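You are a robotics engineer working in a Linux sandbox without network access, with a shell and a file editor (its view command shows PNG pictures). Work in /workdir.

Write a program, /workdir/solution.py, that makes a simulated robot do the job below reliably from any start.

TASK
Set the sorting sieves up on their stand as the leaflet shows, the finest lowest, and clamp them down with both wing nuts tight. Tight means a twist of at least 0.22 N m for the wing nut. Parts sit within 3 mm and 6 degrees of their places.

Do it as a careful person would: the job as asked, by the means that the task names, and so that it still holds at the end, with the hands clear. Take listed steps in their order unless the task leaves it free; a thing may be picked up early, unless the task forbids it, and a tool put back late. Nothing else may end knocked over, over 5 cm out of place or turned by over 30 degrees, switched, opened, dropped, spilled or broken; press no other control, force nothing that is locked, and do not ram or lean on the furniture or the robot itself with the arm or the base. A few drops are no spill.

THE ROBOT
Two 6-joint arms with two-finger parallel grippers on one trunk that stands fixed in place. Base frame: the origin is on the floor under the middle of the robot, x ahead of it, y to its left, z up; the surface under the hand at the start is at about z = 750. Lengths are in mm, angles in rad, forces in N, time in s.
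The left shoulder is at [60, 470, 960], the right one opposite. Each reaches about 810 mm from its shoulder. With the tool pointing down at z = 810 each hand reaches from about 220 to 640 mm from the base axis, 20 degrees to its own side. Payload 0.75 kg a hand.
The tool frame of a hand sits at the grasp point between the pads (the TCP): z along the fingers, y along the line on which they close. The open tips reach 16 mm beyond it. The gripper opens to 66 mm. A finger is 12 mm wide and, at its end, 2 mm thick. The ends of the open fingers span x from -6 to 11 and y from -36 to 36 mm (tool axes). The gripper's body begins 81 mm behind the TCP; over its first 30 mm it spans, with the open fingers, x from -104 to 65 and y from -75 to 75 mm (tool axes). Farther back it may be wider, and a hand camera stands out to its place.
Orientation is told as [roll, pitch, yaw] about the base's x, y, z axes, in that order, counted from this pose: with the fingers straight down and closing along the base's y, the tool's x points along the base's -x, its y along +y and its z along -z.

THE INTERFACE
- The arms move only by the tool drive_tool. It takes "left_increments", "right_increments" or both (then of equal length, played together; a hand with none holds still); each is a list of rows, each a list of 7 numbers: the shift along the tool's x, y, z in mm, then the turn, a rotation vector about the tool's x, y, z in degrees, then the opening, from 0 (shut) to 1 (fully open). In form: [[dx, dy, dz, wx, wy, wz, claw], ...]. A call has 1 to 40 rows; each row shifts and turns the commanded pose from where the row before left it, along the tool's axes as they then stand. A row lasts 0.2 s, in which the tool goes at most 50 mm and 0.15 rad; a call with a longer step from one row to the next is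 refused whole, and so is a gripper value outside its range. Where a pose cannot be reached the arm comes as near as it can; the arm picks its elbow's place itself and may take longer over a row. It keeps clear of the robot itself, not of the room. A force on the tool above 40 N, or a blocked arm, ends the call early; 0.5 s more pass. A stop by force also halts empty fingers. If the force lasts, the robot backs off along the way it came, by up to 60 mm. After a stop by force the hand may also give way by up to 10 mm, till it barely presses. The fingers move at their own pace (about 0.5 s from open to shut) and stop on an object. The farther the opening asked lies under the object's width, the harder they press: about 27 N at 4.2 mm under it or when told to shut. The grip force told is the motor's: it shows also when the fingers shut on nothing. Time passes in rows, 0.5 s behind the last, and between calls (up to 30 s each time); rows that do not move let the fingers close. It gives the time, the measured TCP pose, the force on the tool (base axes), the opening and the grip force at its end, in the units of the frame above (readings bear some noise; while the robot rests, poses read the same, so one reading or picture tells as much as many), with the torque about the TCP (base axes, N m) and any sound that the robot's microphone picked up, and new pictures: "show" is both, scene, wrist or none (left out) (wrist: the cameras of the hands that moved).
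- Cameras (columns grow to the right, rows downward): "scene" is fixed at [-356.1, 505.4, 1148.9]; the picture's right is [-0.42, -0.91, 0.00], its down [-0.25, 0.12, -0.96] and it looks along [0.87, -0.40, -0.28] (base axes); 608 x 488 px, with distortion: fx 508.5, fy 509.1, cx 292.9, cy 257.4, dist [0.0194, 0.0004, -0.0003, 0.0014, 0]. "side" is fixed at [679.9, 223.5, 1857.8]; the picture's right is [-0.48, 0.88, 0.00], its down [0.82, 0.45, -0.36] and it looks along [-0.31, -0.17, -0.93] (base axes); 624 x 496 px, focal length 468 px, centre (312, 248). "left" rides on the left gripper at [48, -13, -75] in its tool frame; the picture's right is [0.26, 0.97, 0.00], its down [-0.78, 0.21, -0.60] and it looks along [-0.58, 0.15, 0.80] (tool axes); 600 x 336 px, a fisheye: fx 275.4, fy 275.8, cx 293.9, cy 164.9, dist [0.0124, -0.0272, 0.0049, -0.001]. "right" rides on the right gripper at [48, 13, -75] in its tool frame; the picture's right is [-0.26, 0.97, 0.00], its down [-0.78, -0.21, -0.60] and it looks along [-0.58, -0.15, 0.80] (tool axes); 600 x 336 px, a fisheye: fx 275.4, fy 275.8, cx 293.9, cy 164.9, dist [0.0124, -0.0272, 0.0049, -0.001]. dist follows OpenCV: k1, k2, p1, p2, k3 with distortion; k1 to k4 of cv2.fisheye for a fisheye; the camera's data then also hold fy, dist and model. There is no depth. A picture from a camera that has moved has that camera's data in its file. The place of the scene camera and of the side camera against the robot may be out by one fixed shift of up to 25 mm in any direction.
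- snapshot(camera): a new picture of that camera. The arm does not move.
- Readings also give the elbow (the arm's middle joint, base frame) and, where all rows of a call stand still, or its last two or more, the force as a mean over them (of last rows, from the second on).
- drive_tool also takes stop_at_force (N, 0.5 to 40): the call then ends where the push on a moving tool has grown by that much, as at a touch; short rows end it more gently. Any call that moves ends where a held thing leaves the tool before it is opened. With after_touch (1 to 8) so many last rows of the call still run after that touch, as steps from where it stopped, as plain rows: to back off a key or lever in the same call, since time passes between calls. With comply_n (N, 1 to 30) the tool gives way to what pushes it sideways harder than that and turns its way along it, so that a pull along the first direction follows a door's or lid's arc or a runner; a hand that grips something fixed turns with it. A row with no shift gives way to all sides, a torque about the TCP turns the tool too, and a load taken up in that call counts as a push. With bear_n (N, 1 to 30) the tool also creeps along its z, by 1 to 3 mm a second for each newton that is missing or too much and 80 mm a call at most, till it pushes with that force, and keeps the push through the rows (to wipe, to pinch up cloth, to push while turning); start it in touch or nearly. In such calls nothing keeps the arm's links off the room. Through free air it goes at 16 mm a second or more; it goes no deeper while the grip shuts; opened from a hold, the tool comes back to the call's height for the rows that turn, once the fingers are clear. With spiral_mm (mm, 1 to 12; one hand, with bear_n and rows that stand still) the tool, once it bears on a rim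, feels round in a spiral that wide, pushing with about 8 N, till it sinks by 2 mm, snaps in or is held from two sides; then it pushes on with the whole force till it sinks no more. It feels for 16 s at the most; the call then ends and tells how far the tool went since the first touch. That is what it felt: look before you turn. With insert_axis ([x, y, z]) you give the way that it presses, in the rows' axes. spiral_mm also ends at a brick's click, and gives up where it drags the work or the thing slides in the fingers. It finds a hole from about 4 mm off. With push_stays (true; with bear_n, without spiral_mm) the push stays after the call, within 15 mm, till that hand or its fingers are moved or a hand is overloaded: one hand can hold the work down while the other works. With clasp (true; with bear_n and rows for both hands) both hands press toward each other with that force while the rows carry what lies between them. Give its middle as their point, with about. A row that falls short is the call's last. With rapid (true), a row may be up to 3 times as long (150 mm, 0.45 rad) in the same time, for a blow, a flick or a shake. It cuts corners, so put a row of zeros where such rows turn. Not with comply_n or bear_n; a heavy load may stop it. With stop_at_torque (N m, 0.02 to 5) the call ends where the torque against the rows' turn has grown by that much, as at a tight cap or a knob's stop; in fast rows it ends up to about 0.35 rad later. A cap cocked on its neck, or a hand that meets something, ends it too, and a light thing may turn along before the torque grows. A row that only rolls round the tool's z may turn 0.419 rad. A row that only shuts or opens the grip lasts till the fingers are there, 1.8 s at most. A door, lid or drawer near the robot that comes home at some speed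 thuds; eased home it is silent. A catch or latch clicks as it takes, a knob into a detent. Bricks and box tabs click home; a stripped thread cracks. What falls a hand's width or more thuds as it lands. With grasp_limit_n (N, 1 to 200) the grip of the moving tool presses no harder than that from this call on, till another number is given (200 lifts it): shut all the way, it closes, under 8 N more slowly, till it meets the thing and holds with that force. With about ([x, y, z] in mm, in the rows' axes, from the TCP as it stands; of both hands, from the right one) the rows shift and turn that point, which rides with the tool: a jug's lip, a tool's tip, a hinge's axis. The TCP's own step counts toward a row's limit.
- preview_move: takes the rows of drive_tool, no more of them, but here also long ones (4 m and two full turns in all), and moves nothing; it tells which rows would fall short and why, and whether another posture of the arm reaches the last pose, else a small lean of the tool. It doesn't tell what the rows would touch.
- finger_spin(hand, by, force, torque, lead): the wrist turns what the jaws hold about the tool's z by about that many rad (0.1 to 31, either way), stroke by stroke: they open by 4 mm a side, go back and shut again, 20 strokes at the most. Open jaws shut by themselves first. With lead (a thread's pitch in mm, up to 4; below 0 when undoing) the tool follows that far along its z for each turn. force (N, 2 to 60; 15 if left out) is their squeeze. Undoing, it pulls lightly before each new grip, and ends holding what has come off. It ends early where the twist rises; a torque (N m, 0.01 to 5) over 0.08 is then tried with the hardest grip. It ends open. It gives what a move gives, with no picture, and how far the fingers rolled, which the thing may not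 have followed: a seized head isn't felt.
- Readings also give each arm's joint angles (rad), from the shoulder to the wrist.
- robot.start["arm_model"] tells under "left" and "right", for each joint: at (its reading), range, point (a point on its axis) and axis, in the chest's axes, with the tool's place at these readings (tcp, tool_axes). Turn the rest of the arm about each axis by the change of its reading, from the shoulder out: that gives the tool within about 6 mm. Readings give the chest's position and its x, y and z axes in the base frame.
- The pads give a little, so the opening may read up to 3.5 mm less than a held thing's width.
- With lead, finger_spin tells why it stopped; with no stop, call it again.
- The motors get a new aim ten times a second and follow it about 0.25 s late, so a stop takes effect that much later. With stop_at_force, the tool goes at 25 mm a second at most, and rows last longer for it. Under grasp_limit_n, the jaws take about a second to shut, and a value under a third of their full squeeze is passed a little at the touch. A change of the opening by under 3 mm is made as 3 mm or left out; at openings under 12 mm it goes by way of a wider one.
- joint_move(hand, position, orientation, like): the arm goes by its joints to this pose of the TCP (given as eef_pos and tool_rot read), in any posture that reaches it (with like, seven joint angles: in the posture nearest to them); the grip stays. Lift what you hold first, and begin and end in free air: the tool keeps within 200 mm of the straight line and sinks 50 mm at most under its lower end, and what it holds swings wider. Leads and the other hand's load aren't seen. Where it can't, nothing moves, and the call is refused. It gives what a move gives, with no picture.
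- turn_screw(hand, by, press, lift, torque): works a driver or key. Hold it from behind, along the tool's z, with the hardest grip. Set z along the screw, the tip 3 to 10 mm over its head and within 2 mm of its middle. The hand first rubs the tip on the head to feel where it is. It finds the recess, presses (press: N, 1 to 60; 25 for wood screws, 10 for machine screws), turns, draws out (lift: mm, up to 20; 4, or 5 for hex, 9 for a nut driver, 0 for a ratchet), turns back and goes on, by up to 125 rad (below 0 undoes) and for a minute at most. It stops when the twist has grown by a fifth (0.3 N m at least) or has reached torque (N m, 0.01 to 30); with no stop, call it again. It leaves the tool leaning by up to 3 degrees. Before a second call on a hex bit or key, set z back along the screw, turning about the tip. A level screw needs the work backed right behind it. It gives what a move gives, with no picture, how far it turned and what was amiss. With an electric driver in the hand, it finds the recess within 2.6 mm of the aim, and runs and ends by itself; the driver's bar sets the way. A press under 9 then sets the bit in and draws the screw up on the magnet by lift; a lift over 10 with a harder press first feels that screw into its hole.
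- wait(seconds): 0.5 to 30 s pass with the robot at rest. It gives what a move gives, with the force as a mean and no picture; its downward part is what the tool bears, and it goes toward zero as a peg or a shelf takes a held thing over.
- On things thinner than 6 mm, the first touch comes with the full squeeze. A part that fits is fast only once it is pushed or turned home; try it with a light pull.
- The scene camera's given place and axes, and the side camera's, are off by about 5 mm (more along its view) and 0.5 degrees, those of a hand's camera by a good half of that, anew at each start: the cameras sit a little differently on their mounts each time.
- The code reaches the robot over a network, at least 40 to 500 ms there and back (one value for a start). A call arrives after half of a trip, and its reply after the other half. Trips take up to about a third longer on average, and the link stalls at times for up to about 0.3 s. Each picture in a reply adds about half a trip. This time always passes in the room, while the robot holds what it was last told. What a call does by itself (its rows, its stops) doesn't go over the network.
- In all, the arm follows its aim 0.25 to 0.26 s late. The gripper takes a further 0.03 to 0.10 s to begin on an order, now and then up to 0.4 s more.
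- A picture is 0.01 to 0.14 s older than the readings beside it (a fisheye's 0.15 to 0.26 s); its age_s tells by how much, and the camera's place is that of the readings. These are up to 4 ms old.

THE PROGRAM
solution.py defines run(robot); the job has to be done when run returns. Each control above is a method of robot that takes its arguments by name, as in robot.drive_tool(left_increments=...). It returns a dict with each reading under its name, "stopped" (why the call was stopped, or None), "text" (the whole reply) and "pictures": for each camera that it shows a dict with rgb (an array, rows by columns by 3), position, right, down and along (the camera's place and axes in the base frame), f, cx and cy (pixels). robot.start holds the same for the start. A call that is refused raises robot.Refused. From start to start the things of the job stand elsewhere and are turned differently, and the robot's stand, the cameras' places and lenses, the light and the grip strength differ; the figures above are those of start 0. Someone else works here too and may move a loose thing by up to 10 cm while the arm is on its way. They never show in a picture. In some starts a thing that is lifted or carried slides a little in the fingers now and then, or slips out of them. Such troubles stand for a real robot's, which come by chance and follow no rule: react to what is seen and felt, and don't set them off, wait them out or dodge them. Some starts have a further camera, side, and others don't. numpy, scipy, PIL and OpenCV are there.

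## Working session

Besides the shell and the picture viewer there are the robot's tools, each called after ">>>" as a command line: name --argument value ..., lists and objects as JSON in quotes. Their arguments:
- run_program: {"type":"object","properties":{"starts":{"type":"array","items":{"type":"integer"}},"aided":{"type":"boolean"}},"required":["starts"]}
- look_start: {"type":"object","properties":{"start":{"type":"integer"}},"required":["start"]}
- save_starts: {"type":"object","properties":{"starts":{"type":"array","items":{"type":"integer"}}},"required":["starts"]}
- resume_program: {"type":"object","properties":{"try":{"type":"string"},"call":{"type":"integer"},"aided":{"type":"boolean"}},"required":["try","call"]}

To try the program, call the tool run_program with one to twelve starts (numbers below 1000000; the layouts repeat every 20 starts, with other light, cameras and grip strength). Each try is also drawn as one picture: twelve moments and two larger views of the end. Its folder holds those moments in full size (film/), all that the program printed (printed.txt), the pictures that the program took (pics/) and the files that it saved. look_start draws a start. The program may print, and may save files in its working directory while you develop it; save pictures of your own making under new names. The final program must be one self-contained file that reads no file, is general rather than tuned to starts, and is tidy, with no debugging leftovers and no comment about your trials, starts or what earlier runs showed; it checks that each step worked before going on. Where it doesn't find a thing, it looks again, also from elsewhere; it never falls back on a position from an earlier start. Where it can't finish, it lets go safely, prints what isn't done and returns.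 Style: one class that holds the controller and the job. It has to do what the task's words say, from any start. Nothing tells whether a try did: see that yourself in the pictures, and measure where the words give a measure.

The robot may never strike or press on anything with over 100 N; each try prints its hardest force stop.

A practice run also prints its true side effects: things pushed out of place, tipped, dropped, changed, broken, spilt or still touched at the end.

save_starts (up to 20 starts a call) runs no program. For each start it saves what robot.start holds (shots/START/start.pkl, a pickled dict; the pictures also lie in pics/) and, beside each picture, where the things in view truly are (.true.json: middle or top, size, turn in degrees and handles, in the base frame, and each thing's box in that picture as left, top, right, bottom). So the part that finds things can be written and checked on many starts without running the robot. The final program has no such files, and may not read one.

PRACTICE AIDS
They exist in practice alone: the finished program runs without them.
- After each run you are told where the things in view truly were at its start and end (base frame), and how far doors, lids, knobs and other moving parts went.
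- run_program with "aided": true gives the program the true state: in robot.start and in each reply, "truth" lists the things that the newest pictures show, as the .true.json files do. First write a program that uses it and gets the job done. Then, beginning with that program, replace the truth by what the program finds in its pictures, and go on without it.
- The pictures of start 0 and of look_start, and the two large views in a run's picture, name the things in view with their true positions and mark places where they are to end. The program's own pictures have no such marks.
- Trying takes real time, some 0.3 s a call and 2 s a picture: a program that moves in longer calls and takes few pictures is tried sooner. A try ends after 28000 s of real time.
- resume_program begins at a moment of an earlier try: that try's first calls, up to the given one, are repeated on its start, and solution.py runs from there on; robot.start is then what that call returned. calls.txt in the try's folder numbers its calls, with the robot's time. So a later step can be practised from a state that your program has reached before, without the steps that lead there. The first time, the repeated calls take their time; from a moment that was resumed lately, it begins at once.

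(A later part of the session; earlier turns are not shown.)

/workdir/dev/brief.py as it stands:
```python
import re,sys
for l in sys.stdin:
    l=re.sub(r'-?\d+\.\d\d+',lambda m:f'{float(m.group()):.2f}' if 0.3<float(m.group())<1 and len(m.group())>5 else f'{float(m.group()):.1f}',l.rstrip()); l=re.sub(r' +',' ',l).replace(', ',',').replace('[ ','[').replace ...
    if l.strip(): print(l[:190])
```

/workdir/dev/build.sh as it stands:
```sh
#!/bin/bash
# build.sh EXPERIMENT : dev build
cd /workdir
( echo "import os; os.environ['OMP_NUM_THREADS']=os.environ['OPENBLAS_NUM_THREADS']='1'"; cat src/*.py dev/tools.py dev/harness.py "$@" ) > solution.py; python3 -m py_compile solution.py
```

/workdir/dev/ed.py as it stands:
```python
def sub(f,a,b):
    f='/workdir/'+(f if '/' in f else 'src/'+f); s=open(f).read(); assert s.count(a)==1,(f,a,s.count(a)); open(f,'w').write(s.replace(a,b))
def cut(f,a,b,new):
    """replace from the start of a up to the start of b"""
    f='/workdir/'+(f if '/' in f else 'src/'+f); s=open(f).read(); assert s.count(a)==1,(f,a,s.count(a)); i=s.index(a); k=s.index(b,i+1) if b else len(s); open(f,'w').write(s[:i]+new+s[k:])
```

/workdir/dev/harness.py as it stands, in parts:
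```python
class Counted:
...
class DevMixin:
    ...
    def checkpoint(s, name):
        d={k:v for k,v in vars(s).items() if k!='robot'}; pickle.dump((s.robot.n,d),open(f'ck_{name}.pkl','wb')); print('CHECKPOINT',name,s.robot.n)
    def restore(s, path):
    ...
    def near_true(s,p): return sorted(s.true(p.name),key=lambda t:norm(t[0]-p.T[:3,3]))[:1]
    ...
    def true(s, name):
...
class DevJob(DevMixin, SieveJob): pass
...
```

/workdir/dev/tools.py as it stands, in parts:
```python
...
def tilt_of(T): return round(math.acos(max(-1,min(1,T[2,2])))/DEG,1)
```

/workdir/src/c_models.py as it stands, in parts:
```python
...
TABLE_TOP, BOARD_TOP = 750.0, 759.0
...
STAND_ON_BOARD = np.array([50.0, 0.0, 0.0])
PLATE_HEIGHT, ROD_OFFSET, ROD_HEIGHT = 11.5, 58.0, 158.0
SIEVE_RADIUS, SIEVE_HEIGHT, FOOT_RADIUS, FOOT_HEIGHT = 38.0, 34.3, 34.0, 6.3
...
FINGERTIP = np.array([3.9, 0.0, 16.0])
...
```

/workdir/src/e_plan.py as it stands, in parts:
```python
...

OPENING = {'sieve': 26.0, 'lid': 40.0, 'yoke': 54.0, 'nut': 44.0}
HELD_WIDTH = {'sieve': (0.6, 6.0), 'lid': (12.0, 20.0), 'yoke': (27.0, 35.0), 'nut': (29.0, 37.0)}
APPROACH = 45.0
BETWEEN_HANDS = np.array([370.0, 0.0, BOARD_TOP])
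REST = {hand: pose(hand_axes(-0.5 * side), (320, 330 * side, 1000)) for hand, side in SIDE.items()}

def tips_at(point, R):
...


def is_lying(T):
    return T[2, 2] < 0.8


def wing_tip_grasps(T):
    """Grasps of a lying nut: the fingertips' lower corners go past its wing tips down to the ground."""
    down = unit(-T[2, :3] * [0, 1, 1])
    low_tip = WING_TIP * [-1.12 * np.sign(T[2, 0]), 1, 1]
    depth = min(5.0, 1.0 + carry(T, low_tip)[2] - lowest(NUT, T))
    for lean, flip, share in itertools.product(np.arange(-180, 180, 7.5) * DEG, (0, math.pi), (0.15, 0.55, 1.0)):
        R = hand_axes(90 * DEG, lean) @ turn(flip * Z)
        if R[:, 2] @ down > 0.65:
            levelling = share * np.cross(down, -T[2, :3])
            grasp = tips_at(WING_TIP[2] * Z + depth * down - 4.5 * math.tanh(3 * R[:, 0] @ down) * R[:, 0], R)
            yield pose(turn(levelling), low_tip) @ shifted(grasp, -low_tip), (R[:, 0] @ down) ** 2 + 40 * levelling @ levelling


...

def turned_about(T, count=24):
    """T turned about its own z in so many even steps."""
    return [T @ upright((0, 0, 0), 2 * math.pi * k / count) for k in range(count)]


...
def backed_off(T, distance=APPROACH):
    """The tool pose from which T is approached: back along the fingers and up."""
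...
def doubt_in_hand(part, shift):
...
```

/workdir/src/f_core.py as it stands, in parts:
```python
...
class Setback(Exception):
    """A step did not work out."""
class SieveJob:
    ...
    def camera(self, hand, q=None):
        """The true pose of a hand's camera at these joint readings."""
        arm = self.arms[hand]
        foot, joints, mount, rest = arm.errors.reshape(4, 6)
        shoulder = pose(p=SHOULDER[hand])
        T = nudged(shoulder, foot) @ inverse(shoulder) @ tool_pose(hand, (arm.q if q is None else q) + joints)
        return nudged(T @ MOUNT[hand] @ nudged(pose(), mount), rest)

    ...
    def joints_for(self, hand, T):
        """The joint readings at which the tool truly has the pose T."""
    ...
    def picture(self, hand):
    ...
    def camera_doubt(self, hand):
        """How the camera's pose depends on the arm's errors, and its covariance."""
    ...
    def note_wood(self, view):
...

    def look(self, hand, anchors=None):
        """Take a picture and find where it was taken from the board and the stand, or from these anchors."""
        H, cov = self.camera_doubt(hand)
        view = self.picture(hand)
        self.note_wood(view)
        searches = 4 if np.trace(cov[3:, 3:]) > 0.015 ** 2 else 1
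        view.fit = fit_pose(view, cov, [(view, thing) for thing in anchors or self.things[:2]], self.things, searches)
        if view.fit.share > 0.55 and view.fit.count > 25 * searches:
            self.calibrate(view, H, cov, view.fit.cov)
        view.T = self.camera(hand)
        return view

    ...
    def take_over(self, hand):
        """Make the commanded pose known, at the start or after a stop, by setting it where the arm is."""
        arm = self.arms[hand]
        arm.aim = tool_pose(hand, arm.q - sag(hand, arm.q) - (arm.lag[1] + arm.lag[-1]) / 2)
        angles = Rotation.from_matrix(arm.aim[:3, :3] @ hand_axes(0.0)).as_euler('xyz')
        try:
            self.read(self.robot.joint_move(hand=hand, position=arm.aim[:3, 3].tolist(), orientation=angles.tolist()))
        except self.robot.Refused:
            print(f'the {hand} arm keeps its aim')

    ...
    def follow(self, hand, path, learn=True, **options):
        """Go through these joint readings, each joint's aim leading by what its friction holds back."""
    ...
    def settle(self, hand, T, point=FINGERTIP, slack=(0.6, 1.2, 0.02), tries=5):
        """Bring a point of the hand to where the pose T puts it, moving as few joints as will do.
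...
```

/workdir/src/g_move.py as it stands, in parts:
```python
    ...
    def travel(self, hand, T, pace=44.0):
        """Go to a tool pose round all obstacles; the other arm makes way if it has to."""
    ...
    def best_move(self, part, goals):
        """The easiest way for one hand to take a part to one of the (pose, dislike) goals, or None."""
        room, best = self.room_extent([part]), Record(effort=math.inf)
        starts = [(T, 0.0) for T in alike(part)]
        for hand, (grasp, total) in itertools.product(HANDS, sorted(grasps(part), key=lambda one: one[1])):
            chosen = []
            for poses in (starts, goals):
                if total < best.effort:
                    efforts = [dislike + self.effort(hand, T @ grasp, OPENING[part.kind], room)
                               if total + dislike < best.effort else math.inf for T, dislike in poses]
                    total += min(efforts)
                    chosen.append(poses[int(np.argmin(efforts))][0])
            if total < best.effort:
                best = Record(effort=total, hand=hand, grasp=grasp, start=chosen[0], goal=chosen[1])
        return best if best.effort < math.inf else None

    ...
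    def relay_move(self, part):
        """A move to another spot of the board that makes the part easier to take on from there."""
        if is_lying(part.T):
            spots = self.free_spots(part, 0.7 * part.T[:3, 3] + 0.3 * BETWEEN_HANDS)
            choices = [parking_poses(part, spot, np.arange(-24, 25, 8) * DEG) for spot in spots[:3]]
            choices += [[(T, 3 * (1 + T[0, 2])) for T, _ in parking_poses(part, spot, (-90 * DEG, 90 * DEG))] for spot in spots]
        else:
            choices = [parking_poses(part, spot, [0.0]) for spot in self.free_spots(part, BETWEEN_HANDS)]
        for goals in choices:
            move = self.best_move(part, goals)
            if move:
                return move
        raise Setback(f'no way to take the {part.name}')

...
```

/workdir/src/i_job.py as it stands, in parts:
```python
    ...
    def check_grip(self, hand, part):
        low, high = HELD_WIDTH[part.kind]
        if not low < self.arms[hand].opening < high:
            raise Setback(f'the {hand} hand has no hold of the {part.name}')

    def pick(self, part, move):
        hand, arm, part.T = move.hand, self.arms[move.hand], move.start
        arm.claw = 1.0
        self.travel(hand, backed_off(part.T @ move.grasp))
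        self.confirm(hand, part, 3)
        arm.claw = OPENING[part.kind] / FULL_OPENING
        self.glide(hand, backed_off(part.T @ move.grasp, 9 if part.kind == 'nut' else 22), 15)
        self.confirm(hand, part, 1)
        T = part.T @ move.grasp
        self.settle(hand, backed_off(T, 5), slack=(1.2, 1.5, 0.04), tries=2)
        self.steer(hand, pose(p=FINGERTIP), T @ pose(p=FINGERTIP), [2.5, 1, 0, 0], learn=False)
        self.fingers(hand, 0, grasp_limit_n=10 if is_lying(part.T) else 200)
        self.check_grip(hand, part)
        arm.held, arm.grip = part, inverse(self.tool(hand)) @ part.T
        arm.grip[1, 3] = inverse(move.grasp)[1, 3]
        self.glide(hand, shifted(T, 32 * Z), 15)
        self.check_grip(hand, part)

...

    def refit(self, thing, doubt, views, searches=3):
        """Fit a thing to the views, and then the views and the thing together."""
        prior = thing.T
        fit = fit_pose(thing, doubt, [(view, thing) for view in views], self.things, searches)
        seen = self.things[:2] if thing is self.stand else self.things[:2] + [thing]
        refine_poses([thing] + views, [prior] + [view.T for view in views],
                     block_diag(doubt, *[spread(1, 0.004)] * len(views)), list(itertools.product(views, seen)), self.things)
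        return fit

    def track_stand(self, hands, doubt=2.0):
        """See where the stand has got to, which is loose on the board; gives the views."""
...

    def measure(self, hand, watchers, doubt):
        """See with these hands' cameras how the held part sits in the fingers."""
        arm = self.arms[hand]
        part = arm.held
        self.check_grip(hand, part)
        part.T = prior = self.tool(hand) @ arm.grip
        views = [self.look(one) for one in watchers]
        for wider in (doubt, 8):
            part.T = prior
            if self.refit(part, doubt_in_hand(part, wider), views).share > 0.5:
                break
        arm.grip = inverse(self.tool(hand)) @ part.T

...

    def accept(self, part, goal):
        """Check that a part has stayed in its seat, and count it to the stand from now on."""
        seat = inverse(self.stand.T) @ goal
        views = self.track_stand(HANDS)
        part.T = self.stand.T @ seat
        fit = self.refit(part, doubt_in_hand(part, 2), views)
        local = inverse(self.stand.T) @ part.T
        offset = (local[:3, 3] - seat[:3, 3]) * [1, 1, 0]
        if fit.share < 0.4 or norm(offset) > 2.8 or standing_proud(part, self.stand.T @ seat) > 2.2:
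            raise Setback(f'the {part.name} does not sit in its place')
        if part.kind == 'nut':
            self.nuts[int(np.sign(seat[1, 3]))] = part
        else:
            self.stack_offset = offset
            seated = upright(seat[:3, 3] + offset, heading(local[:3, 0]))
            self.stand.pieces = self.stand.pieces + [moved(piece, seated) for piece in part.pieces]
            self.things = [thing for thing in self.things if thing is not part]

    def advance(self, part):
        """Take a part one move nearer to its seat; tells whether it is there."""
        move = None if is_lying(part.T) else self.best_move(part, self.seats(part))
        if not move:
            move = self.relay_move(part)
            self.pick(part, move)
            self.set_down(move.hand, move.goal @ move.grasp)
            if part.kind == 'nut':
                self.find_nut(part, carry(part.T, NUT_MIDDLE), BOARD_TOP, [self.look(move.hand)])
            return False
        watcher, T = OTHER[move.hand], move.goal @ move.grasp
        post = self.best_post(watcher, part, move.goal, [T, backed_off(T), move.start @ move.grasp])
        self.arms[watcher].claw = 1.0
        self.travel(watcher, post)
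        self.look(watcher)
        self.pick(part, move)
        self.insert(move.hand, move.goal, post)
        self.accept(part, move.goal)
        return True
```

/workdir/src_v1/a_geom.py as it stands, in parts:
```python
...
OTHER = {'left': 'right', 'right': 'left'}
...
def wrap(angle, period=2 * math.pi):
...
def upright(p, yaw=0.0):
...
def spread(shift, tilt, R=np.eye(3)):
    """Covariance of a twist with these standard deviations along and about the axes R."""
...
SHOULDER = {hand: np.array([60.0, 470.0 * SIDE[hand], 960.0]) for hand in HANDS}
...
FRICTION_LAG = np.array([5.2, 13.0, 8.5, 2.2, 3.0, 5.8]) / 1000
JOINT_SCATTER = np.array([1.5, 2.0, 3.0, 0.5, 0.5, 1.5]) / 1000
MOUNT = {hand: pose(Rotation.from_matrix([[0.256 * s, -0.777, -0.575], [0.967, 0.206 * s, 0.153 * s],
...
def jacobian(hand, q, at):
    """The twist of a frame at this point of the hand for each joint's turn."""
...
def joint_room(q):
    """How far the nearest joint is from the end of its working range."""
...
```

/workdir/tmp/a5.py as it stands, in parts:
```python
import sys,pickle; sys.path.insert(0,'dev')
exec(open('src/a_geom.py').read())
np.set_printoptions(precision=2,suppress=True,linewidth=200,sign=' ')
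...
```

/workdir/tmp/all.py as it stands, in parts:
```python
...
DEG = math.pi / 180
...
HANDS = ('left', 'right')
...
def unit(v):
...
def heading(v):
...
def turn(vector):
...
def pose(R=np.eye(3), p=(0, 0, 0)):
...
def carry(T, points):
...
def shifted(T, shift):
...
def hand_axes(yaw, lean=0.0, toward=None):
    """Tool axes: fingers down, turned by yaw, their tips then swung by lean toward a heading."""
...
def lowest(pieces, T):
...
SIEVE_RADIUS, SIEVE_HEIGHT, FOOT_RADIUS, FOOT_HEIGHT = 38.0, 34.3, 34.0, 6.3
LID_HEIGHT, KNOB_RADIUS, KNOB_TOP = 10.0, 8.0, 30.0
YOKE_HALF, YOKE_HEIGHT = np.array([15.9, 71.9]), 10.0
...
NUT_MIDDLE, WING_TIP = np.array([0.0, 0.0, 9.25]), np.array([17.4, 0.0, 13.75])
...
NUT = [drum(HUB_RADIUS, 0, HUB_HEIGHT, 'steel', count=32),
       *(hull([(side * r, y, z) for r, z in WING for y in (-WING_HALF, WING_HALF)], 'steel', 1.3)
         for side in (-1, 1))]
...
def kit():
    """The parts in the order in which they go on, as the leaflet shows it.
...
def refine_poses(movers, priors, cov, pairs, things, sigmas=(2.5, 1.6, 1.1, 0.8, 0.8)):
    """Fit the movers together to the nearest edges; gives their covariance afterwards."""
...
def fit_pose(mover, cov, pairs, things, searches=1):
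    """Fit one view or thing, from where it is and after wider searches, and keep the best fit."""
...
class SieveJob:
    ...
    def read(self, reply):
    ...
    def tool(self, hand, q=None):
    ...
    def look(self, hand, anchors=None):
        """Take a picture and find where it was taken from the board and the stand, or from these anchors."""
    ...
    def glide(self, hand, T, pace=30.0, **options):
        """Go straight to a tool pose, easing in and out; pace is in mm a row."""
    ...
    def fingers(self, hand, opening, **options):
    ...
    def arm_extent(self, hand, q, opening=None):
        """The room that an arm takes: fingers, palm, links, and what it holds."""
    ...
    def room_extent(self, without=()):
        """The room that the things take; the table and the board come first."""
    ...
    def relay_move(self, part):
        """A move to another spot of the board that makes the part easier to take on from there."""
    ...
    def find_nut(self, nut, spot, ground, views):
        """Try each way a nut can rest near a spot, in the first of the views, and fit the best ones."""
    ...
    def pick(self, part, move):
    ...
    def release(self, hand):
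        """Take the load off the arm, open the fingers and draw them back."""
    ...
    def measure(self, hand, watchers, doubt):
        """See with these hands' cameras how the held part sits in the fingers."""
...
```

View /workdir/tmp/m.png

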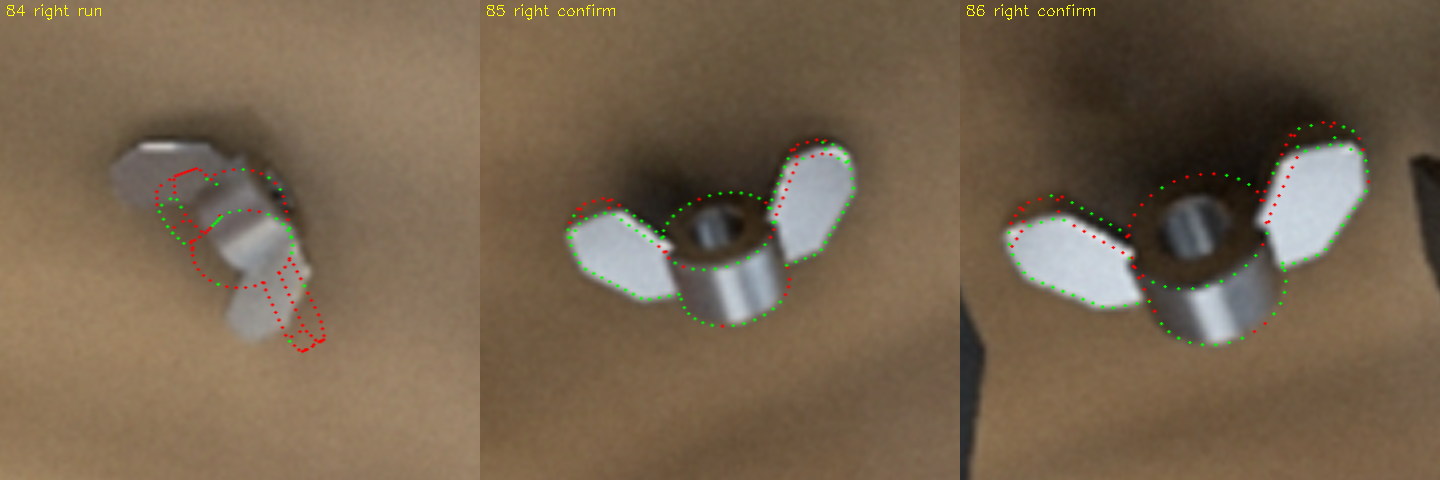

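```bash
cd /workdir; python3 - <<'E'
exec(open('/workdir/dev/ed.py').read())
sub('e_plan.py',"(0.15, 0.55, 1.0)","LEVELLING")
sub('e_plan.py',"APPROACH = 45.0\n","APPROACH = 45.0\nLEVELLING = (0.5, 0.75, 1.0)\n")
sub('e_plan.py',"40 * levelling @ levelling","10 * levelling @ levelling")
sub('e_plan.py',"'nut': 44.0","'nut': 42.0")
E
cat > dev/e15.py <<'E'
def run(robot):
  global LEVELLING
  try:
    j=DevJob(Counted(robot)); j.restore('/workdir/runs/025_start19/ck_a.pkl')
    p=[t for t in j.things[2:] if t.T[2,3]<800][0]; h='right'; a=j.arms[h]
    for s in (0.5,1.0,0.75,1.0,0.5):
        LEVELLING=(s,); print('=== share',s)
        try:
            m=j.relay_move(p); j.pick(p,m); j.measure(h,[h],3); j.read(j.robot.wait(seconds=10)); j.measure(h,[h],3); print(a.opening)
            j.glide(h,shifted(j.tool(h),-30*Z),10); j.release(h)
        except Setback as e:
            print(e); a.held=None; j.fingers(h,50); j.glide(h,backed_off(j.tool(h),30))
        j.read(j.robot.wait(seconds=3)); v=j.look(h); j.find_nut(p,np.array(j.near_true(p)[0][0],float),759,[v])
  except Exception: traceback.print_exc(file=sys.stdout)
  print(' '*3000)
E
dev/build.sh dev/e15.py
```

```text
(no output)
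```

>>> resume_program --try "025_start19" --call 235 --aided true

```text
start 19: the program ran to its end; ended at 518 s after 83 calls; force stops 0; side effects: none; picture: runs/026_start19/film.png
truly, at the start (base frame, mm): catch pan middle [480.0, -275.0, 776.0], turned -90.0 degrees; fine sieve middle [375.0, 125.0, 776.0], turned -65.0 degrees; medium sieve middle [335.0, -161.0, 776.0], turned 87.0 degrees; coarse sieve middle [480.0, 235.0, 776.0], turned -15.0 degrees; sieve lid middle [329.0, 253.0, 774.0], turned 100.0 degrees; clamp yoke middle [360.0, -20.0, 764.0], turned -90.0 degrees; wing nut middle [485.0, -160.0, 768.0], turned -90.0 degrees; wing nut middle [393.0, -245.0, 766.0], turned 58.0 degrees; sieve board middle [425.0, -20.0, 754.0], turned -90.0 degrees; sieve stand middle [475.0, -20.0, 838.0], turned -90.0 degrees; cord lock barrel middle [595.0, 61.0, 758.0], turned 119.0 degrees; cord lock plunger middle [583.0, 120.0, 754.0], turned 10.0 degrees; cord lock barrel middle [602.0, 87.0, 758.0], turned -33.0 degrees; cord lock plunger middle [584.0, 142.0, 754.0], turned -132.0 degrees; cord lock barrel middle [608.0, 45.0, 758.0], turned 121.0 degrees; cord lock barrel middle [616.0, 69.0, 758.0], turned 16.0 degrees
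truly, at the end (base frame, mm): catch pan middle [474.0, -20.0, 789.0], turned -49.0 degrees; fine sieve middle [475.0, -20.0, 817.0], turned 37.0 degrees; medium sieve middle [475.0, -20.0, 844.0], turned -79.0 degrees; coarse sieve middle [476.0, -20.0, 872.0], turned 13.0 degrees; sieve lid middle [475.0, -20.0, 898.0], turned -65.0 degrees; clamp yoke middle [476.0, -19.0, 899.0], turned -90.0 degrees; wing nut middle [475.0, 38.0, 919.0], turned -15.0 degrees; wing nut middle [403.0, -241.0, 766.0], turned 48.0 degrees; sieve stand middle [475.0, -20.0, 838.0], turned -90.0 degrees; cord lock plunger middle [577.0, 62.0, 754.0], turned -98.0 degrees; sieve board middle [425.0, -20.0, 754.0], turned -90.0 degrees; cord lock plunger middle [586.0, 96.0, 754.0], turned 163.0 degrees; cord lock plunger middle [585.0, 75.0, 754.0], turned -100.0 degrees; cord lock plunger middle [583.0, 120.0, 754.0], turned 10.0 degrees; cord lock barrel middle [595.0, 61.0, 758.0], turned 119.0 degrees; cord lock plunger middle [584.0, 142.0, 754.0], turned -132.0 degrees
```

```bash
cd /workdir; grep -v "look#" runs/026_start19/printed.txt | python3 dev/brief.py
```

```text
=== share 0.5
PICK wing nut right eff 1.3 lean 30.9 44.2 to [374. -171. 761.] 16.0
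 confirm [0.4 -0.1 0.1 40. -24.6 -4.5] 0.7/113 [([392,-247,766],58,90,[754,779])]
 confirm [0.2 -0.1 0.1 -11.5 7.3 6.2] 0.7/116 [([392,-247,766],58,90,[754,779])]
 steer 0 [1.3 -1. 3.5 16.1 0.6 -16.2] [-4. -4. 11.]
 fingers (0,) 34.6 9.1
 picked [([392,-245,796],61,90,[786,806])]
 refit measure [0.7 -0.6 -0.1 -54. 77.4 -50.8] 0.8/102 [385.3 -241.9 796.3] 91.4 [([392,-245,796],61,90,[786,807])]
 refit measure [-0.3 0.1 0.4 3.8 -2.2 -10.7] 0.8/106 [386.7 -240.3 799.3] 91.2 [([394,-244,799],61,90,[788,809])]
34.4
 fingers (42.0,) 42.4 0.1
 NUT 0.7/112 [394.9 -244.4 766.2] 61 [0.3 0.9 0.] [([395,-243,766],61,90,[754,779])]
=== share 1.0
PICK wing nut right eff 2.4 lean 30.0 45.1 to [389. -171. 761.] 16.0
 confirm [0.1 0. 0.1 -14.4 7.8 18.5] 0.8/116 [([395,-243,766],61,90,[754,779])]
 confirm [0.3 -0.3 0.1 4.4 -2. -16.4] 0.7/114 [([395,-243,766],61,90,[754,779])]
 steer 0 [1.3 0.4 1.9 -2.2 -3.3 22.8] [-1. -1. 7.]
 fingers (0,) 33.4 8.7
the right arm was stopped: stopped in row 4 (right hand): the held thing left the tool; the commanded pose is now the measured one
 fingers (50,) 49.8 0.1
 NUT 0.7/108 [403.5 -242.4 765.4] 52 [-0.0 0.8 -0.6] [([403,-242,766],52,123,[754,777])]
=== share 0.8
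PICK wing nut right eff 0.6 lean 26.6 7.6 to [389. -171. 766.] 90.0
 confirm [-0.5 -0.2 -0. -23.5 19.3 47.1] 0.8/114 [([403,-242,766],52,123,[754,777])]
 confirm [-0. 0.7 0.1 43.2 -33.5 -44.] 0.7/113 [([403,-242,766],52,123,[754,777])]
 steer 0 [0. 0.2 2.8 -0.3 9.8 30.3] [-6. -3. 8.]
 fingers (0,) 34.6 8.0
 picked [([404,-242,794],50,123,[782,805])]
 refit measure [2. -0.8 0.8 17.8 -18.4 -33.7] 0.8/106 [399. -238.2 799.8] 123.5 [([404,-242,794],50,123,[783,805])]
 refit measure [0.2 0. 0.2 15.8 0.1 -19.6] 0.8/104 [398.8 -238.9 801.4] 124.1 [([404,-243,795],50,123,[784,807])]
34.6
 fingers (42.0,) 42.5 0.1
 NUT 0.8/111 [403.2 -241.6 765.4] 51 [-0.0 0.8 -0.6] [([403,-242,766],50,123,[754,777])]
=== share 1.0
PICK wing nut right eff 0.6 lean 26.6 7.6 to [389. -171. 766.] 90.0
 confirm [-0.3 -1.4 -0. 9. -7.1 48.1] 0.8/115 [([403,-242,766],50,123,[754,777])]
 confirm [0.4 1. 0.1 -4.8 3.3 -46.7] 0.7/115 [([403,-242,766],50,123,[754,777])]
 steer 0 [2.5 1. 2.8 6.9 -4.6 5.7] [4. 1. 8.]
 fingers (0,) 34.6 8.9
 picked [([401,-240,795],52,123,[784,807])]
 refit measure [1.1 -1.1 0.5 14.5 -35.3 4.6] 0.8/103 [395.8 -236.8 800.9] 122.7 [([401,-240,795],52,123,[784,807])]
 refit measure [0.1 -0. 0.2 20.4 11.8 -19.5] 0.8/103 [397.8 -235.8 803.5] 123.8 [([403,-239,798],52,123,[786,809])]
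34.4
 fingers (42.0,) 42.4 0.1
 NUT 0.8/115 [402.4 -240.7 765.5] 54 [0.0 0.8 -0.6] [([402,-239,766],52,123,[754,777])]
=== share 0.5
PICK wing nut right eff 0.5 lean 26.6 7.5 to [389. -171. 766.] 90.0
 confirm [0.2 0.4 0. 11.2 -7.7 -23.7] 0.8/111 [([402,-239,766],52,123,[754,777])]
 confirm [0. 0.7 0.1 2.7 -2.2 -83.8] 0.7/112 [([402,-239,766],52,123,[754,777])]
 steer 0 [0.8 0.7 2.7 3.3 15.8 61.3] [-4. -2. 7.]
 fingers (0,) 34.6 8.7
 picked [([403,-239,795],48,122,[783,806])]
 refit measure [1.2 -0.5 0.4 1.1 6.1 6.8] 0.8/108 [397.8 -235.4 800.5] 123.3 [([403,-239,795],48,122,[783,806])]
 refit measure [0.2 -0.4 0.5 1.6 10. 2.8] 0.8/110 [397.6 -236.7 801.7] 123.8 [([402,-240,796],48,122,[784,807])]
34.4
 fingers (42.0,) 42.4 0.0
 NUT 0.8/114 [403.2 -240.6 765.3] 51 [-0.1 0.8 -0.6] [([403,-241,766],48,123,[754,777])]
```

```bash
cd /workdir; python3 - <<'E'
exec(open('/workdir/dev/ed.py').read())
sub('e_plan.py',"LEVELLING = (0.5, 0.75, 1.0)\n","")
sub('e_plan.py',"HELD_WIDTH = {'sieve': (0.6, 6.0), 'lid': (12.0, 20.0), 'yoke': (27.0, 35.0), 'nut': (29.0, 37.0)}\n","")
cut('e_plan.py','def wing_tip_grasps','def turned_about','''def lying_grasps(T):
    """Grasps of a lying nut, by its wing tips or else its hub's ends, the fingers' corners on the ground."""
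    def corner_at(point, R):
        return tips_at(point - 4.5 * math.tanh(3 * R[:, 0] @ down) * R[:, 0], R)

    down, ground = -T[2, :3], lowest(NUT, T)
    across = unit(down * [0, 1, 1])
    low_tip = WING_TIP * [1.12 * np.sign(down[0]), 1, 1]
    past_tips = WING_TIP[2] * Z + min(5.0, 0.5 + carry(T, low_tip)[2] - ground) * across
    under_hub = 6 * Z + (carry(T, 6 * Z)[2] - ground) * down
    for lean, flip in itertools.product(np.arange(-180, 180, 7.5) * DEG, (0, math.pi)):
        R = hand_axes(90 * DEG, lean) @ turn(flip * Z)
        if R[:, 2] @ across > 0.65:
            for share, dislike in ((0.5, 0), (0.75, 2), (1.0, 6))[:3 if abs(down[0]) > 0.15 else 1]:
                levelled = pose(turn(share * np.cross(across, down)), low_tip) @ shifted(corner_at(past_tips, R), -low_tip)
                yield levelled, dislike + (R[:, 0] @ down) ** 2, 34.0
        if abs(lean) < 50 * DEG:
            R = T[:3, :3].T @ hand_axes(heading(T[:3, 2]) + 90 * DEG + flip, lean)
            yield corner_at(under_hub, R), 2 + 20 * down[2] ** 2 + lean ** 2, 14.3


def grasps(part):
    """Tool poses, in a part's own frame, that hold it, with how little each is liked and the width held."""
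    if part.kind == 'nut' and is_lying(part.T):
        yield from lying_grasps(part.T)
        return
    for lean in np.arange(-50, 51, 10) * DEG:
        R = hand_axes(90 * DEG if part.kind in ('yoke', 'nut') else 0.0, lean)
        if part.kind == 'sieve':
            for side in (-1, 1):
                point = (9 * math.sin(lean), side * (SIEVE_RADIUS - 1.5), SIEVE_HEIGHT - 15 * math.cos(lean))
                yield tips_at(point, R), lean ** 2, 2.5
        elif part.kind == 'lid':
            yield tips_at(20 * Z + 4 * R[:, 2], R), lean ** 2, 2 * KNOB_RADIUS
        elif part.kind == 'yoke':
            for along in (-30, 0, 30):
                yield tips_at((0, along, 1.5 + 5 * abs(math.sin(lean))), R), lean ** 2 + (along / 50) ** 2, 2 * YOKE_HALF[0]
        else:
            yield tips_at(WING_TIP[2] * Z + 6 * R[:, 2], R), lean ** 2, 34.0


''')
cut('g_move.py',"        for hand, (grasp, total) in","            chosen = []","        for hand, (grasp, total, width) in itertools.product(HANDS, sorted(grasps(part), key=lambda one: one[1])):\n")
sub('g_move.py',"grasp=grasp, start=","grasp=grasp, width=width, start=")
sub('g_move.py',"np.arange(-24, 25, 8)","np.arange(-32, 33, 8)")
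cut('i_job.py',"        low, high = HELD_WIDTH","            raise Setback(f'the {hand} hand has no hold","        arm = self.arms[hand]\n        if arm.opening < 0.6 or abs(arm.opening - arm.width) > 5:\n")
sub('i_job.py',"        arm.claw = 1.0\n        self.travel(hand, backed_off(part.T","        arm.claw, arm.width = 1.0, move.width\n        self.travel(hand, backed_off(part.T")
sub('f_core.py',"            print(f'the {hand} arm keeps its aim')","            arm.aim = arm.read")
E
python3 tmp/t_nut.py "range(20)" > tmp/o.txt; grep -E "NONE|start|eff ([5-9]|[1-9][0-9])" tmp/o.txt | grep -B1 -v start
cat > dev/e14.py <<'E'
def run(robot):
  try:
    j=DevJob(Counted(robot)); j.restore('/workdir/runs/025_start19/ck_a.pkl')
    p=[t for t in j.things[2:] if t.T[2,3]<800][0]
    for k in range(4):
        done=j.advance(p); j.checkpoint(f'b{k}')
        if done: break
  except Exception: traceback.print_exc(file=sys.stdout)
  print(' '*3000)
E
dev/build.sh dev/e14.py
```

```text
start 2 [475. -20.]
   [498.0, -176.0] -53 NONE
   [498.0, -176.0] -53 NONE
   [498.0, -176.0] 127 NONE
   [498.0, -176.0] 127 NONE
--
start 4 [575.  30.]
   [639.0, 202.0] -33 NONE
   [639.0, 202.0] -33 NONE
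   [498.0, -92.0] -8 right eff 6.30 lean 5 59 [459. -61.] 32.0 0.4s
--
start 6 [525. -70.]
   [455.0, -318.0] 14 right eff 5.21 lean 5 59 [ 424. -221.] 32.0 0.6s
--
start 8 [575. -20.]
   [515.0, -280.0] 9 right eff 9.19 lean 15 45 [ 459. -201.] 32.0 0.7s
--
start 12 [475. -20.]
   [295.0, -286.0] 101 right eff 8.37 lean 15 52 [ 359. -126.] 24.0 0.9s
start 13 [ 425. -120.]
   [435.0, -260.0] 0 right eff 6.91 lean 38 38 [ 414. -271.] 90.0 0.8s
   [435.0, -260.0] 0 right eff 11.31 lean 38 41 [ 414. -271.] 90.0 0.4s
   [280.0, -399.0] 164 right eff 9.22 lean 8 52 [ 309. -286.] 32.0 1.6s
--
start 17 [475. -70.]
   [498.0, -196.0] -158 right eff 5.22 lean 23 44 [ 464. -221.] 24.0 0.1s
   [498.0, -196.0] 22 right eff 6.72 lean 38 38 [ 449. -221.] 90.0 0.5s
   [498.0, -196.0] 22 NONE
start 18 [475. -20.]
   [480.0, -191.0] -8 right eff 5.08 lean 38 38 [ 434. -171.] 90.0 1.3s
start 19 [475. -20.]
   [485.0, -160.0] 0 right eff 5.66 lean 46 46 [ 449. -171.] 90.0 0.8s
```

>>> resume_program --try "025_start19" --call 235 --aided true

```text
start 19: the program ran to its end; ended at 471 s after 56 calls; force stops 0; side effects: none; picture: runs/027_start19/film.png
truly, at the start (base frame, mm): catch pan middle [480.0, -275.0, 776.0], turned -90.0 degrees; fine sieve middle [375.0, 125.0, 776.0], turned -65.0 degrees; medium sieve middle [335.0, -161.0, 776.0], turned 87.0 degrees; coarse sieve middle [480.0, 235.0, 776.0], turned -15.0 degrees; sieve lid middle [329.0, 253.0, 774.0], turned 100.0 degrees; clamp yoke middle [360.0, -20.0, 764.0], turned -90.0 degrees; wing nut middle [485.0, -160.0, 768.0], turned -90.0 degrees; wing nut middle [393.0, -245.0, 766.0], turned 58.0 degrees; sieve board middle [425.0, -20.0, 754.0], turned -90.0 degrees; sieve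 stand middle [475.0, -20.0, 838.0], turned -90.0 degrees; cord lock barrel middle [595.0, 61.0, 758.0], turned 119.0 degrees; cord lock plunger middle [583.0, 120.0, 754.0], turned 10.0 degrees; cord lock barrel middle [602.0, 87.0, 758.0], turned -33.0 degrees; cord lock plunger middle [584.0, 142.0, 754.0], turned -132.0 degrees; cord lock barrel middle [608.0, 45.0, 758.0], turned 121.0 degrees; cord lock barrel middle [616.0, 69.0, 758.0], turned 16.0 degrees
truly, at the end (base frame, mm): catch pan middle [475.0, -20.0, 789.0], turned -49.0 degrees; fine sieve middle [475.0, -20.0, 817.0], turned 37.0 degrees; medium sieve middle [476.0, -20.0, 844.0], turned -79.0 degrees; coarse sieve middle [476.0, -20.0, 872.0], turned 13.0 degrees; sieve lid middle [475.0, -20.0, 898.0], turned -65.0 degrees; clamp yoke middle [476.0, -19.0, 899.0], turned -90.0 degrees; wing nut middle [475.0, 38.0, 919.0], turned -15.0 degrees; wing nut middle [475.0, -78.0, 919.0], turned -14.0 degrees; sieve stand middle [475.0, -20.0, 838.0], turned -90.0 degrees; sieve board middle [425.0, -20.0, 754.0], turned -90.0 degrees; cord lock plunger middle [577.0, 62.0, 754.0], turned -98.0 degrees; cord lock plunger middle [585.0, 46.0, 754.0], turned -74.0 degrees; cord lock barrel middle [595.0, 61.0, 758.0], turned 119.0 degrees; cord lock plunger middle [585.0, 75.0, 754.0], turned -100.0 degrees; cord lock barrel middle [608.0, 45.0, 758.0], turned 121.0 degrees; cord lock plunger middle [586.0, 96.0, 754.0], turned 163.0 degrees
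```

```bash
cd /workdir; cat runs/027_start19/printed.txt | python3 dev/brief.py
```

```text
PICK wing nut right eff 1.1 lean 30.9 44.2 to [374. -171. 761.] 16.0
 look#85 c237 t381 right confirm 0.7/473 [-0.3 -0.5 1.1 0.4 2. 2.]
 confirm [0.3 -0.2 0. 39.3 -24. -1.9] 0.7/113 [([392,-247,766],58,90,[754,779])]
 look#86 c239 t383 right confirm 0.7/423 [0.1 0.3 0.3 0.6 0.5 -0.3]
 confirm [0.3 0.1 0.1 -14.7 9.4 8.3] 0.7/114 [([392,-247,766],58,90,[754,779])]
 steer 0 [0.3 -0.1 2.7 -1.1 -5.8 -20.9] [-5. -2. 9.]
 fingers (0,) 34.4 8.6
 picked [([392,-245,796],61,91,[785,808])]
 look#87 c247 t400 right measure 0.5/162 [-0.1 0. -0.5 -0.3 -2.6 0.7]
 refit measure [0.1 -0.5 0.6 -39.9 11.8 -64.1] 0.8/106 [371.7 -169.7 785.5] 17.8 [([370,-167,794],-145,17,[782,806])]
 steer -1 [-1.3 0.5 0.7 3.1 1.2 10.2] [-4. -2. 6.]
 fingers (42.0,) 42.4 0.0
 look#88 c253 t406 right advance 0.7/196 [-0.1 0. 0.3 1.1 -0.1 0.4]
 NUT 0.8/114 [372.4 -169.9 768.2] 34 [0. -0. 1.] [([372,-169,768],-146,0,[759,778])]
CHECKPOINT b0 253
 look#89 c255 t414 left advance 0.7/501 [0.1 -0.8 -0.7 1.6 0.2 0.7]
PICK wing nut right eff 0.4 lean 20.0 20.0 to [475. -78. 910.] 0.0
 look#90 c257 t423 right confirm 0.7/184 [-0.1 -0.3 -0.3 -3. -0.5 -2.5]
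 confirm [0.1 -0. -0.1 1.4 0.6 -1.7] 0.9/116 [([372,-169,768],-146,0,[759,778])]
 look#91 c259 t425 right confirm 0.7/107 [-0.1 0. -0.1 -0.3 -0.3 -0.3]
 confirm [-0.5 -0.7 -0.1 -0.1 -0.5 -12.2] 0.7/115 [([372,-169,768],-146,0,[759,778])]
 steer 0 [-0.1 1. 0.8 2.5 -0.1 4.3] [-2. -1. 3.]
 fingers (0,) 33.8 33.3
 picked [([373,-171,799],-146,0,[789,808])]
 look#92 c266 t442 left measure 0.7/511 [-0.1 -0.2 0.1 0.1 -0.2 0.4]
 look#93 c267 t442 right measure 0.7/350 [0.9 -0. -0.2 2.9 3.1 2.5]
 refit measure [0.9 1.9 -0.7 91.6 -23.2 12.6] 0.8/178 [477.1 -75.8 928.7] 5.3 [([477,-76,938],-15,3,[928,947])]
 look#94 c269 t445 left measure 0.7/505 [-0.1 -0.1 -0. 0.2 -0.1 0.1]
 look#95 c270 t445 right measure 0.7/293 [0.3 -0.2 0.1 -0.9 -0.3 -0.4]
 refit measure [0.1 -0.3 0. 9.5 6.1 -5.4] 0.8/176 [474.9 -78.7 923.7] 0.7 [([475,-78,933],-16,2,[923,942])]
 steer 9.8 [0.7 1.3 12.2 14.1 -1.9 20.8] [-2. -3. 1.]
 steer 3.8 [0.2 0.5 5.4 3.7 6.5 22.4] [0. 0. 3.]
 steer 13.2 [-0.1 -0.8 12.6 6.7 1.6 16.1] [10. 6. -2.]
 steer 9.8 [0.9 1.4 12. 15.8 -3.4 17.6] [-1. 0. 3.]
 steer 3.8 [1.1 0.8 7.4 8.5 0.4 19.2] [1. 1. 5.]
 steer 13.2 [-0.4 -1.3 11.7 5.2 3.8 13.7] [7. 6. -2.]
 look#96 c277 t456 left measure 0.7/503 [-0.1 -0. -0. 0.3 0. 0.1]
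 look#97 c278 t456 right measure 0.7/280 [-0.2 0. 0. 0.2 0.3 -0.5]
 refit measure [-0.2 0.1 -0.1 2.3 0.1 -2.8] 0.8/176 [474.4 -79.2 921.3] 0.5 [([474,-79,930],-15,2,[921,940])]
 steer 9.8 [0.2 1.6 9.6 17.9 -0.2 15.8] [-4. -4. 1.]
 steer 3.8 [0.1 0.9 6.6 13.7 -0.1 20.6] [1. 1. 5.]
 steer 13.2 [-0.3 -1. 13.3 11.2 -3.2 1.4] [8. 6. -2.]
 steer 9.8 [0.7 0.8 10.8 17.8 -5.6 3.4] [-1. -1. 1.]
 steer 3.8 [-0.1 0.2 3. 7.6 3.9 11.4] [-5. -4. 1.]
 steer -1.5 [-0.5 -0. 0.3 3.7 4.9 14.5] [-9. -7. 1.]
 look#98 c285 t466 left measure 0.7/482 [0.1 -0. 0. 0.1 -0.8 0.]
 look#99 c286 t466 right measure 0.8/270 [-0. -0.1 0. 0.7 0.5 0.4]
 refit measure [0.3 0.5 0.2 28.2 -7.8 8.8] 0.8/175 [474.8 -77.5 910.3] 1.8 [([475,-78,919],-14,0,[910,928])]
 fingers (42.0,) 41.8 0.1
 look#100 c290 t471 left track_stand 0.8/41 [-0. 0. 0. -0.6 0.1 -0.]
 look#101 c291 t471 right track_stand 1.0/83 [-0.1 0.2 0.1 0.1 -0.9 -1.2]
 refit track_stand [-0.1 -0.1 0. -0. 0. -3.1] 0.7/680 [474.9 -20.1 759.] 0.0 [([475,-20,838],-90,0,[759,917])]
 refit accept [-0.1 -0.5 0. -23.9 -36. 30.3] 0.8/234 [474.6 -78.7 909.8] 2.5 [([475,-78,919],-14,0,[910,928])]
CHECKPOINT b1 291
```

```bash
cd /workdir
python3 - <<'E'
exec(open('/workdir/dev/ed.py').read())
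cut('f_core.py',"    def look(self","        if view.fit.share > 0.55",'''    def track_stand(self, view, cov, drift):
        """See where the stand, which is loose on the board, has got to."""
        movers, pairs = [view, self.stand], [(view, self.board), (view, self.stand)]
        priors, doubt = [view.T, self.stand.T], spread((drift, drift, 0.01), (1e-5, 1e-5, drift / 70))
        if fit_pose(self.stand, doubt, pairs[1:], self.things, 2).share > 0.4:
            refine_poses(movers, priors, block_diag(cov, doubt), pairs, self.things)
            priors[1] = upright(np.r_[self.stand.T[:2, 3], BOARD_TOP], heading(self.stand.T[:3, 0]))
        view.T, self.stand.T = priors

    def look(self, hand, drift=0.0):
        """Take a picture and find where it was taken from the board and the stand, which may have drifted."""
        H, cov = self.camera_doubt(hand)
        view = self.picture(hand)
        self.note_wood(view)
        if drift:
            self.track_stand(view, cov, drift)
        searches = 4 if np.trace(cov[3:, 3:]) > 0.015 ** 2 else 1
        view.fit = fit_pose(view, cov, [(view, thing) for thing in self.things[:2]], self.things, searches)
''')
cut('i_job.py',"    def refit(","    def measure(",'''    def refit(self, part, doubt, views):
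        """Fit a part that may be tilted to the views, and then the views and the part together."""
        prior, doubt = part.T, doubt_in_hand(part, doubt)
        fit = fit_pose(part, doubt, [(view, part) for view in views], self.things, 3)
        refine_poses([part] + views, [prior] + [view.T for view in views], block_diag(doubt, *[spread(1, 0.004)] * len(views)),
                     list(itertools.product(views, [self.board, self.stand, part])), self.things)
        return fit

''')
sub('i_job.py',"self.refit(part, doubt_in_hand(part, wider), views)","self.refit(part, wider, views)")
sub('i_job.py',"self.refit(part, doubt_in_hand(part, 2), views)","self.refit(part, 2, views)")
sub('i_job.py',"self.track_stand(HANDS)","[self.look(watcher, drift=2), self.look(OTHER[watcher])]")
sub('i_job.py',"def accept(self, part, goal):","def accept(self, part, goal, watcher):")
sub('i_job.py',"self.accept(part, move.goal)","self.accept(part, move.goal, watcher)")
sub('i_job.py',"            self.nuts[int(np.sign(seat[1, 3]))] = part\n","            part.side, part.turned = int(np.sign(seat[1, 3])), 0.0\n            self.nuts[part.side] = part\n")
sub('a_geom.py',"JOINT_SCATTER =","JOINT_STIFFNESS = np.array([43, 265, 227, 78, 37, 10.4]) * 1000  # N mm for each rad\nJOINT_SCATTER =")
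sub('e_plan.py',"APPROACH = 45.0\n","""APPROACH = 45.0
# A nut is turned with the fingers part open: set down beside its hub, each one pushes a wing round.
PINS, PIN_OPENING, PIN_LEAD = np.array([3.3, 0.0, 11.0]), 22.5, 39 * DEG
PINS_IN, PINS_OUT = 14.5, 34.0
BRACE_FORCE = 18.0
""")
open('/workdir/src/k_clamp.py','w').write('''
    # ------------------------------------------------------------ turning the nuts

    def place_nut(self, nut, yaw):
        """Note a nut's pose on its rod from how far it has been turned."""
        nut.T = upright(carry(self.stand.T, (0, nut.side * ROD_OFFSET, nut.height - PITCH * nut.turned / math.tau)), yaw)

    def turning_posture(self, nut):
        """The hand that stands most upright over a nut, and its joint readings there."""
        for lean, hand in itertools.product(np.arange(6, 40) * DEG, HANDS):
            R = hand_axes(heading(nut.T[:3, 3] - SHOULDER[hand]), lean)
            q = self.joints_for(hand, pose(R, carry(nut.T, PINS_OUT * Z) - R @ PINS))
            if q[2] > 0.6 and joint_room(q) > 0.03:
                return hand, q
        raise Setback('no hand reaches the wing nut')

    def brace(self, hand, sweep):
        """Set the shut fingers on the stand's plate, clear of the room that the other hand sweeps."""
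        room, options = np.vstack([self.room_extent(), sweep]), []
        for side, swing, lean in itertools.product((-1, 1), np.arange(-30, 31, 15) * DEG, np.arange(20, 61, 8) * DEG):
            spot = carry(self.stand.T, (-36, 44 * side, PLATE_HEIGHT + 6))
            T = tips_at(spot, hand_axes(heading(spot - SHOULDER[hand]) + swing, lean))
            options.append((self.effort(hand, T, 0, room) + lean ** 2 + swing ** 2, T))
        effort, T = min(options, key=lambda option: option[0])
        if effort == math.inf:
            raise Setback('no way to hold the stand down')
        self.arms[hand].claw = 0.5
        self.travel(hand, backed_off(T))
        self.look(hand)
        self.fingers(hand, 0)
        self.glide(hand, T, 15)
        self.glide(hand, shifted(T, -7 * Z), 15, learn=False)
        self.press(hand)

    def press(self, hand):
        q = self.arms[hand].q
        step = jacobian(hand, q, carry(self.tool(hand), FINGERTIP))[2] * -BRACE_FORCE / JOINT_STIFFNESS
        self.follow(hand, list(np.linspace(q, q + step, 7)[1:]), learn=False)

    def with_pins_at(self, hand, q, point, joints):
        """The posture q, changed in these joints alone so that the point lies between the fingers."""
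        q = q.copy()
        for _ in range(2):
            here = carry(self.tool(hand, q), PINS)
            q[joints] += np.linalg.lstsq(jacobian(hand, q, here)[:3, joints], point - here, rcond=None)[0]
        return q

    def pins_to(self, hand, nut, heights, learn=False):
        """Move the fingers along a nut's axis; gives where they got to from its foot."""
        q = self.arms[hand].q
        self.follow(hand, [self.with_pins_at(hand, q, carry(nut.T, height * Z), [1, 3, 4]) for height in heights], learn)
        return carry(self.tool(hand), PINS) - nut.T[:3, 3]

    def roll(self, hand, to, pace, **options):
        """Roll the hand about the line midway between its fingers; pace is in rad a row."""
        q, point = self.arms[hand].q, carry(self.tool(hand), PINS)
        angles = np.linspace(q[5], to, 2 + int(abs(to - q[5]) / pace))[1:]
        return self.follow(hand, [self.with_pins_at(hand, np.r_[q[:5], a], point, [3, 4]) for a in angles], False, **options)

    def roll_across(self, hand, nut):
        """The earliest roll at which the fingers stand on both sides of the nut's wings."""
        q = self.arms[hand].q
        return min(np.arange(-2.7, 0.45, 0.03), key=lambda a: abs(self.tool(hand, np.r_[q[:5], a])[:3, 1] @ nut.T[:3, 0]))

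    def see_wings(self, hand, nut, most=math.pi / 2):
        """Look how far the nut has been turned since the last look, which is so much at the most."""
        view, before, fits = self.look(hand, drift=1), heading(nut.T[:3, 0]), []
        for yaw in np.arange(0, 180, 12) * DEG:
            self.place_nut(nut, yaw)
            fits.append(fit_pose(nut, spread(0.4, (0.005, 0.005, 0.15)), [(view, nut)], self.things, 0))
        best = max(fits, key=lambda fit: fit.share * fit.count / (fit.count + 30))
        nut.turned += most - (most - before + heading(best.T[:3, 0])) % math.pi
        self.place_nut(nut, heading(best.T[:3, 0]))
        return best
''')
sub('c_models.py',"PLATE_HEIGHT, ROD_OFFSET, ROD_HEIGHT = 11.5, 58.0, 158.0","PLATE_HEIGHT, ROD_OFFSET, ROD_HEIGHT, PITCH = 11.5, 58.0, 158.0, 1.0")
E
cat > dev/turn.py <<'E'
def take_up(j,nut,extra=0):
    j.place_nut(nut,heading(nut.T[:3,0])); h,q=j.turning_posture(nut); o=OTHER[h]; a=j.arms[h]
    if extra:
        R=hand_axes(heading(nut.T[:3,3]-SHOULDER[h]),extra*DEG); q=j.joints_for(h,pose(R,carry(nut.T,PINS_OUT*Z)-R@PINS))
    print('TURN',h,180-tilt_of(j.tool(h,q)),q)
    for k in HANDS: j.glide(k,backed_off(j.tool(k),25),learn=False)
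    a.claw=PIN_OPENING/66; j.travel(h,shifted(j.tool(h,q),8*Z)); j.look(h,1); j.fingers(h,PIN_OPENING,grasp_limit_n=200)
    j.brace(o,np.vstack([j.arm_extent(h,np.r_[q[:5],r],PIN_OPENING) for r in np.arange(-2.8,2.9,.4)]))
    T=j.tool(h,q); T=shifted(T,carry(nut.T,PINS_OUT*Z)-carry(T,PINS)); j.settle(h,T); j.roll(h,j.roll_across(h,nut),.4); j.see_wings(h,nut)
    return h
def nut_true(j,nut): return j.near_true(nut)[0]
def one_stroke(j,h,nut,end,pace=.14):
    a=j.arms[h]; L=turn(-heading(nut.T[:3,3]-SHOULDER[h])*Z)
    r0=j.roll_across(h,nut)
    if abs(r0-a.q[5])>.2: j.roll(h,r0,.4)
    e0=j.pins_to(h,nut,[PINS_OUT-4]*2,True); e1=j.pins_to(h,nut,PINS_IN+np.array([11,6,2.5,0,0])); r0=a.q[5]
    if end is None: print('in',(L@e1).round(1)); return
    st=j.roll(h,end,pace,stop_at_torque=.2); M=a.moment@j.tool(h)[:3,2]; e2=carry(j.tool(h),PINS)-nut.T[:3,3]; w=a.opening
    exp=a.q[5]-r0-math.pi/2+PIN_LEAD; tr=nut_true(j,nut); lead=wrap(heading(j.tool(h)[:3,1])-tr[1]*DEG,math.pi)
    j.pins_to(h,nut,np.linspace(PINS_IN+4,PINS_OUT,4))
    guess=Record(T=nut.T@upright((0,0,0),-exp)); j.roll(h,j.roll_across(h,guess),.4); t0=nut.turned; f=j.see_wings(h,nut,exp+25*DEG)
    print(f'S t{j.reply["t"]:.0f} r0 {r0:.1f}',(L@e1).round(1),(L@e2).round(1),f'M{M*100:.0f} w{w} lead{lead/DEG:.0f} exp{exp/DEG:.0f} got{(nut.turned-t0)/DEG:.0f} n{nut.turned/math.tau:.3f} {f.share:.2f}/{f.count} err{wrap(heading(nut.T[:3,0])-nut_true(j,nut)[1]*DEG,math.pi)/DEG:.0f}',nut_true(j,nut)[3][0],j.stand.T[:2,3].round(1),j.true('stand')[0][:2],st or '')
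    return st
E
cat > dev/e16.py <<'E'
def run(robot):
  try:
    j=DevJob(Counted(robot)); j.restore('/workdir/runs/027_start19/ck_b1.pkl')
    for s,n in j.nuts.items(): n.side=s; n.turned=0.
    for s,extra in ((1,19),(-1,0)):
        nut=j.nuts[s]; h=take_up(j,nut,extra); j.checkpoint(f'up{s}')
        for k in range(16):
            left=5.3*math.tau-nut.turned
            if left<.4: break
            if one_stroke(j,h,nut,min((2.8,1.9)[k%2],j.roll_across(h,nut)+math.pi/2-PIN_LEAD+left)): break
        j.checkpoint(f'down{s}')
  except Exception: traceback.print_exc(file=sys.stdout)
  print(' '*3000)
E
dev/build.sh dev/turn.py dev/e16.py
```

```text
(no output)
```

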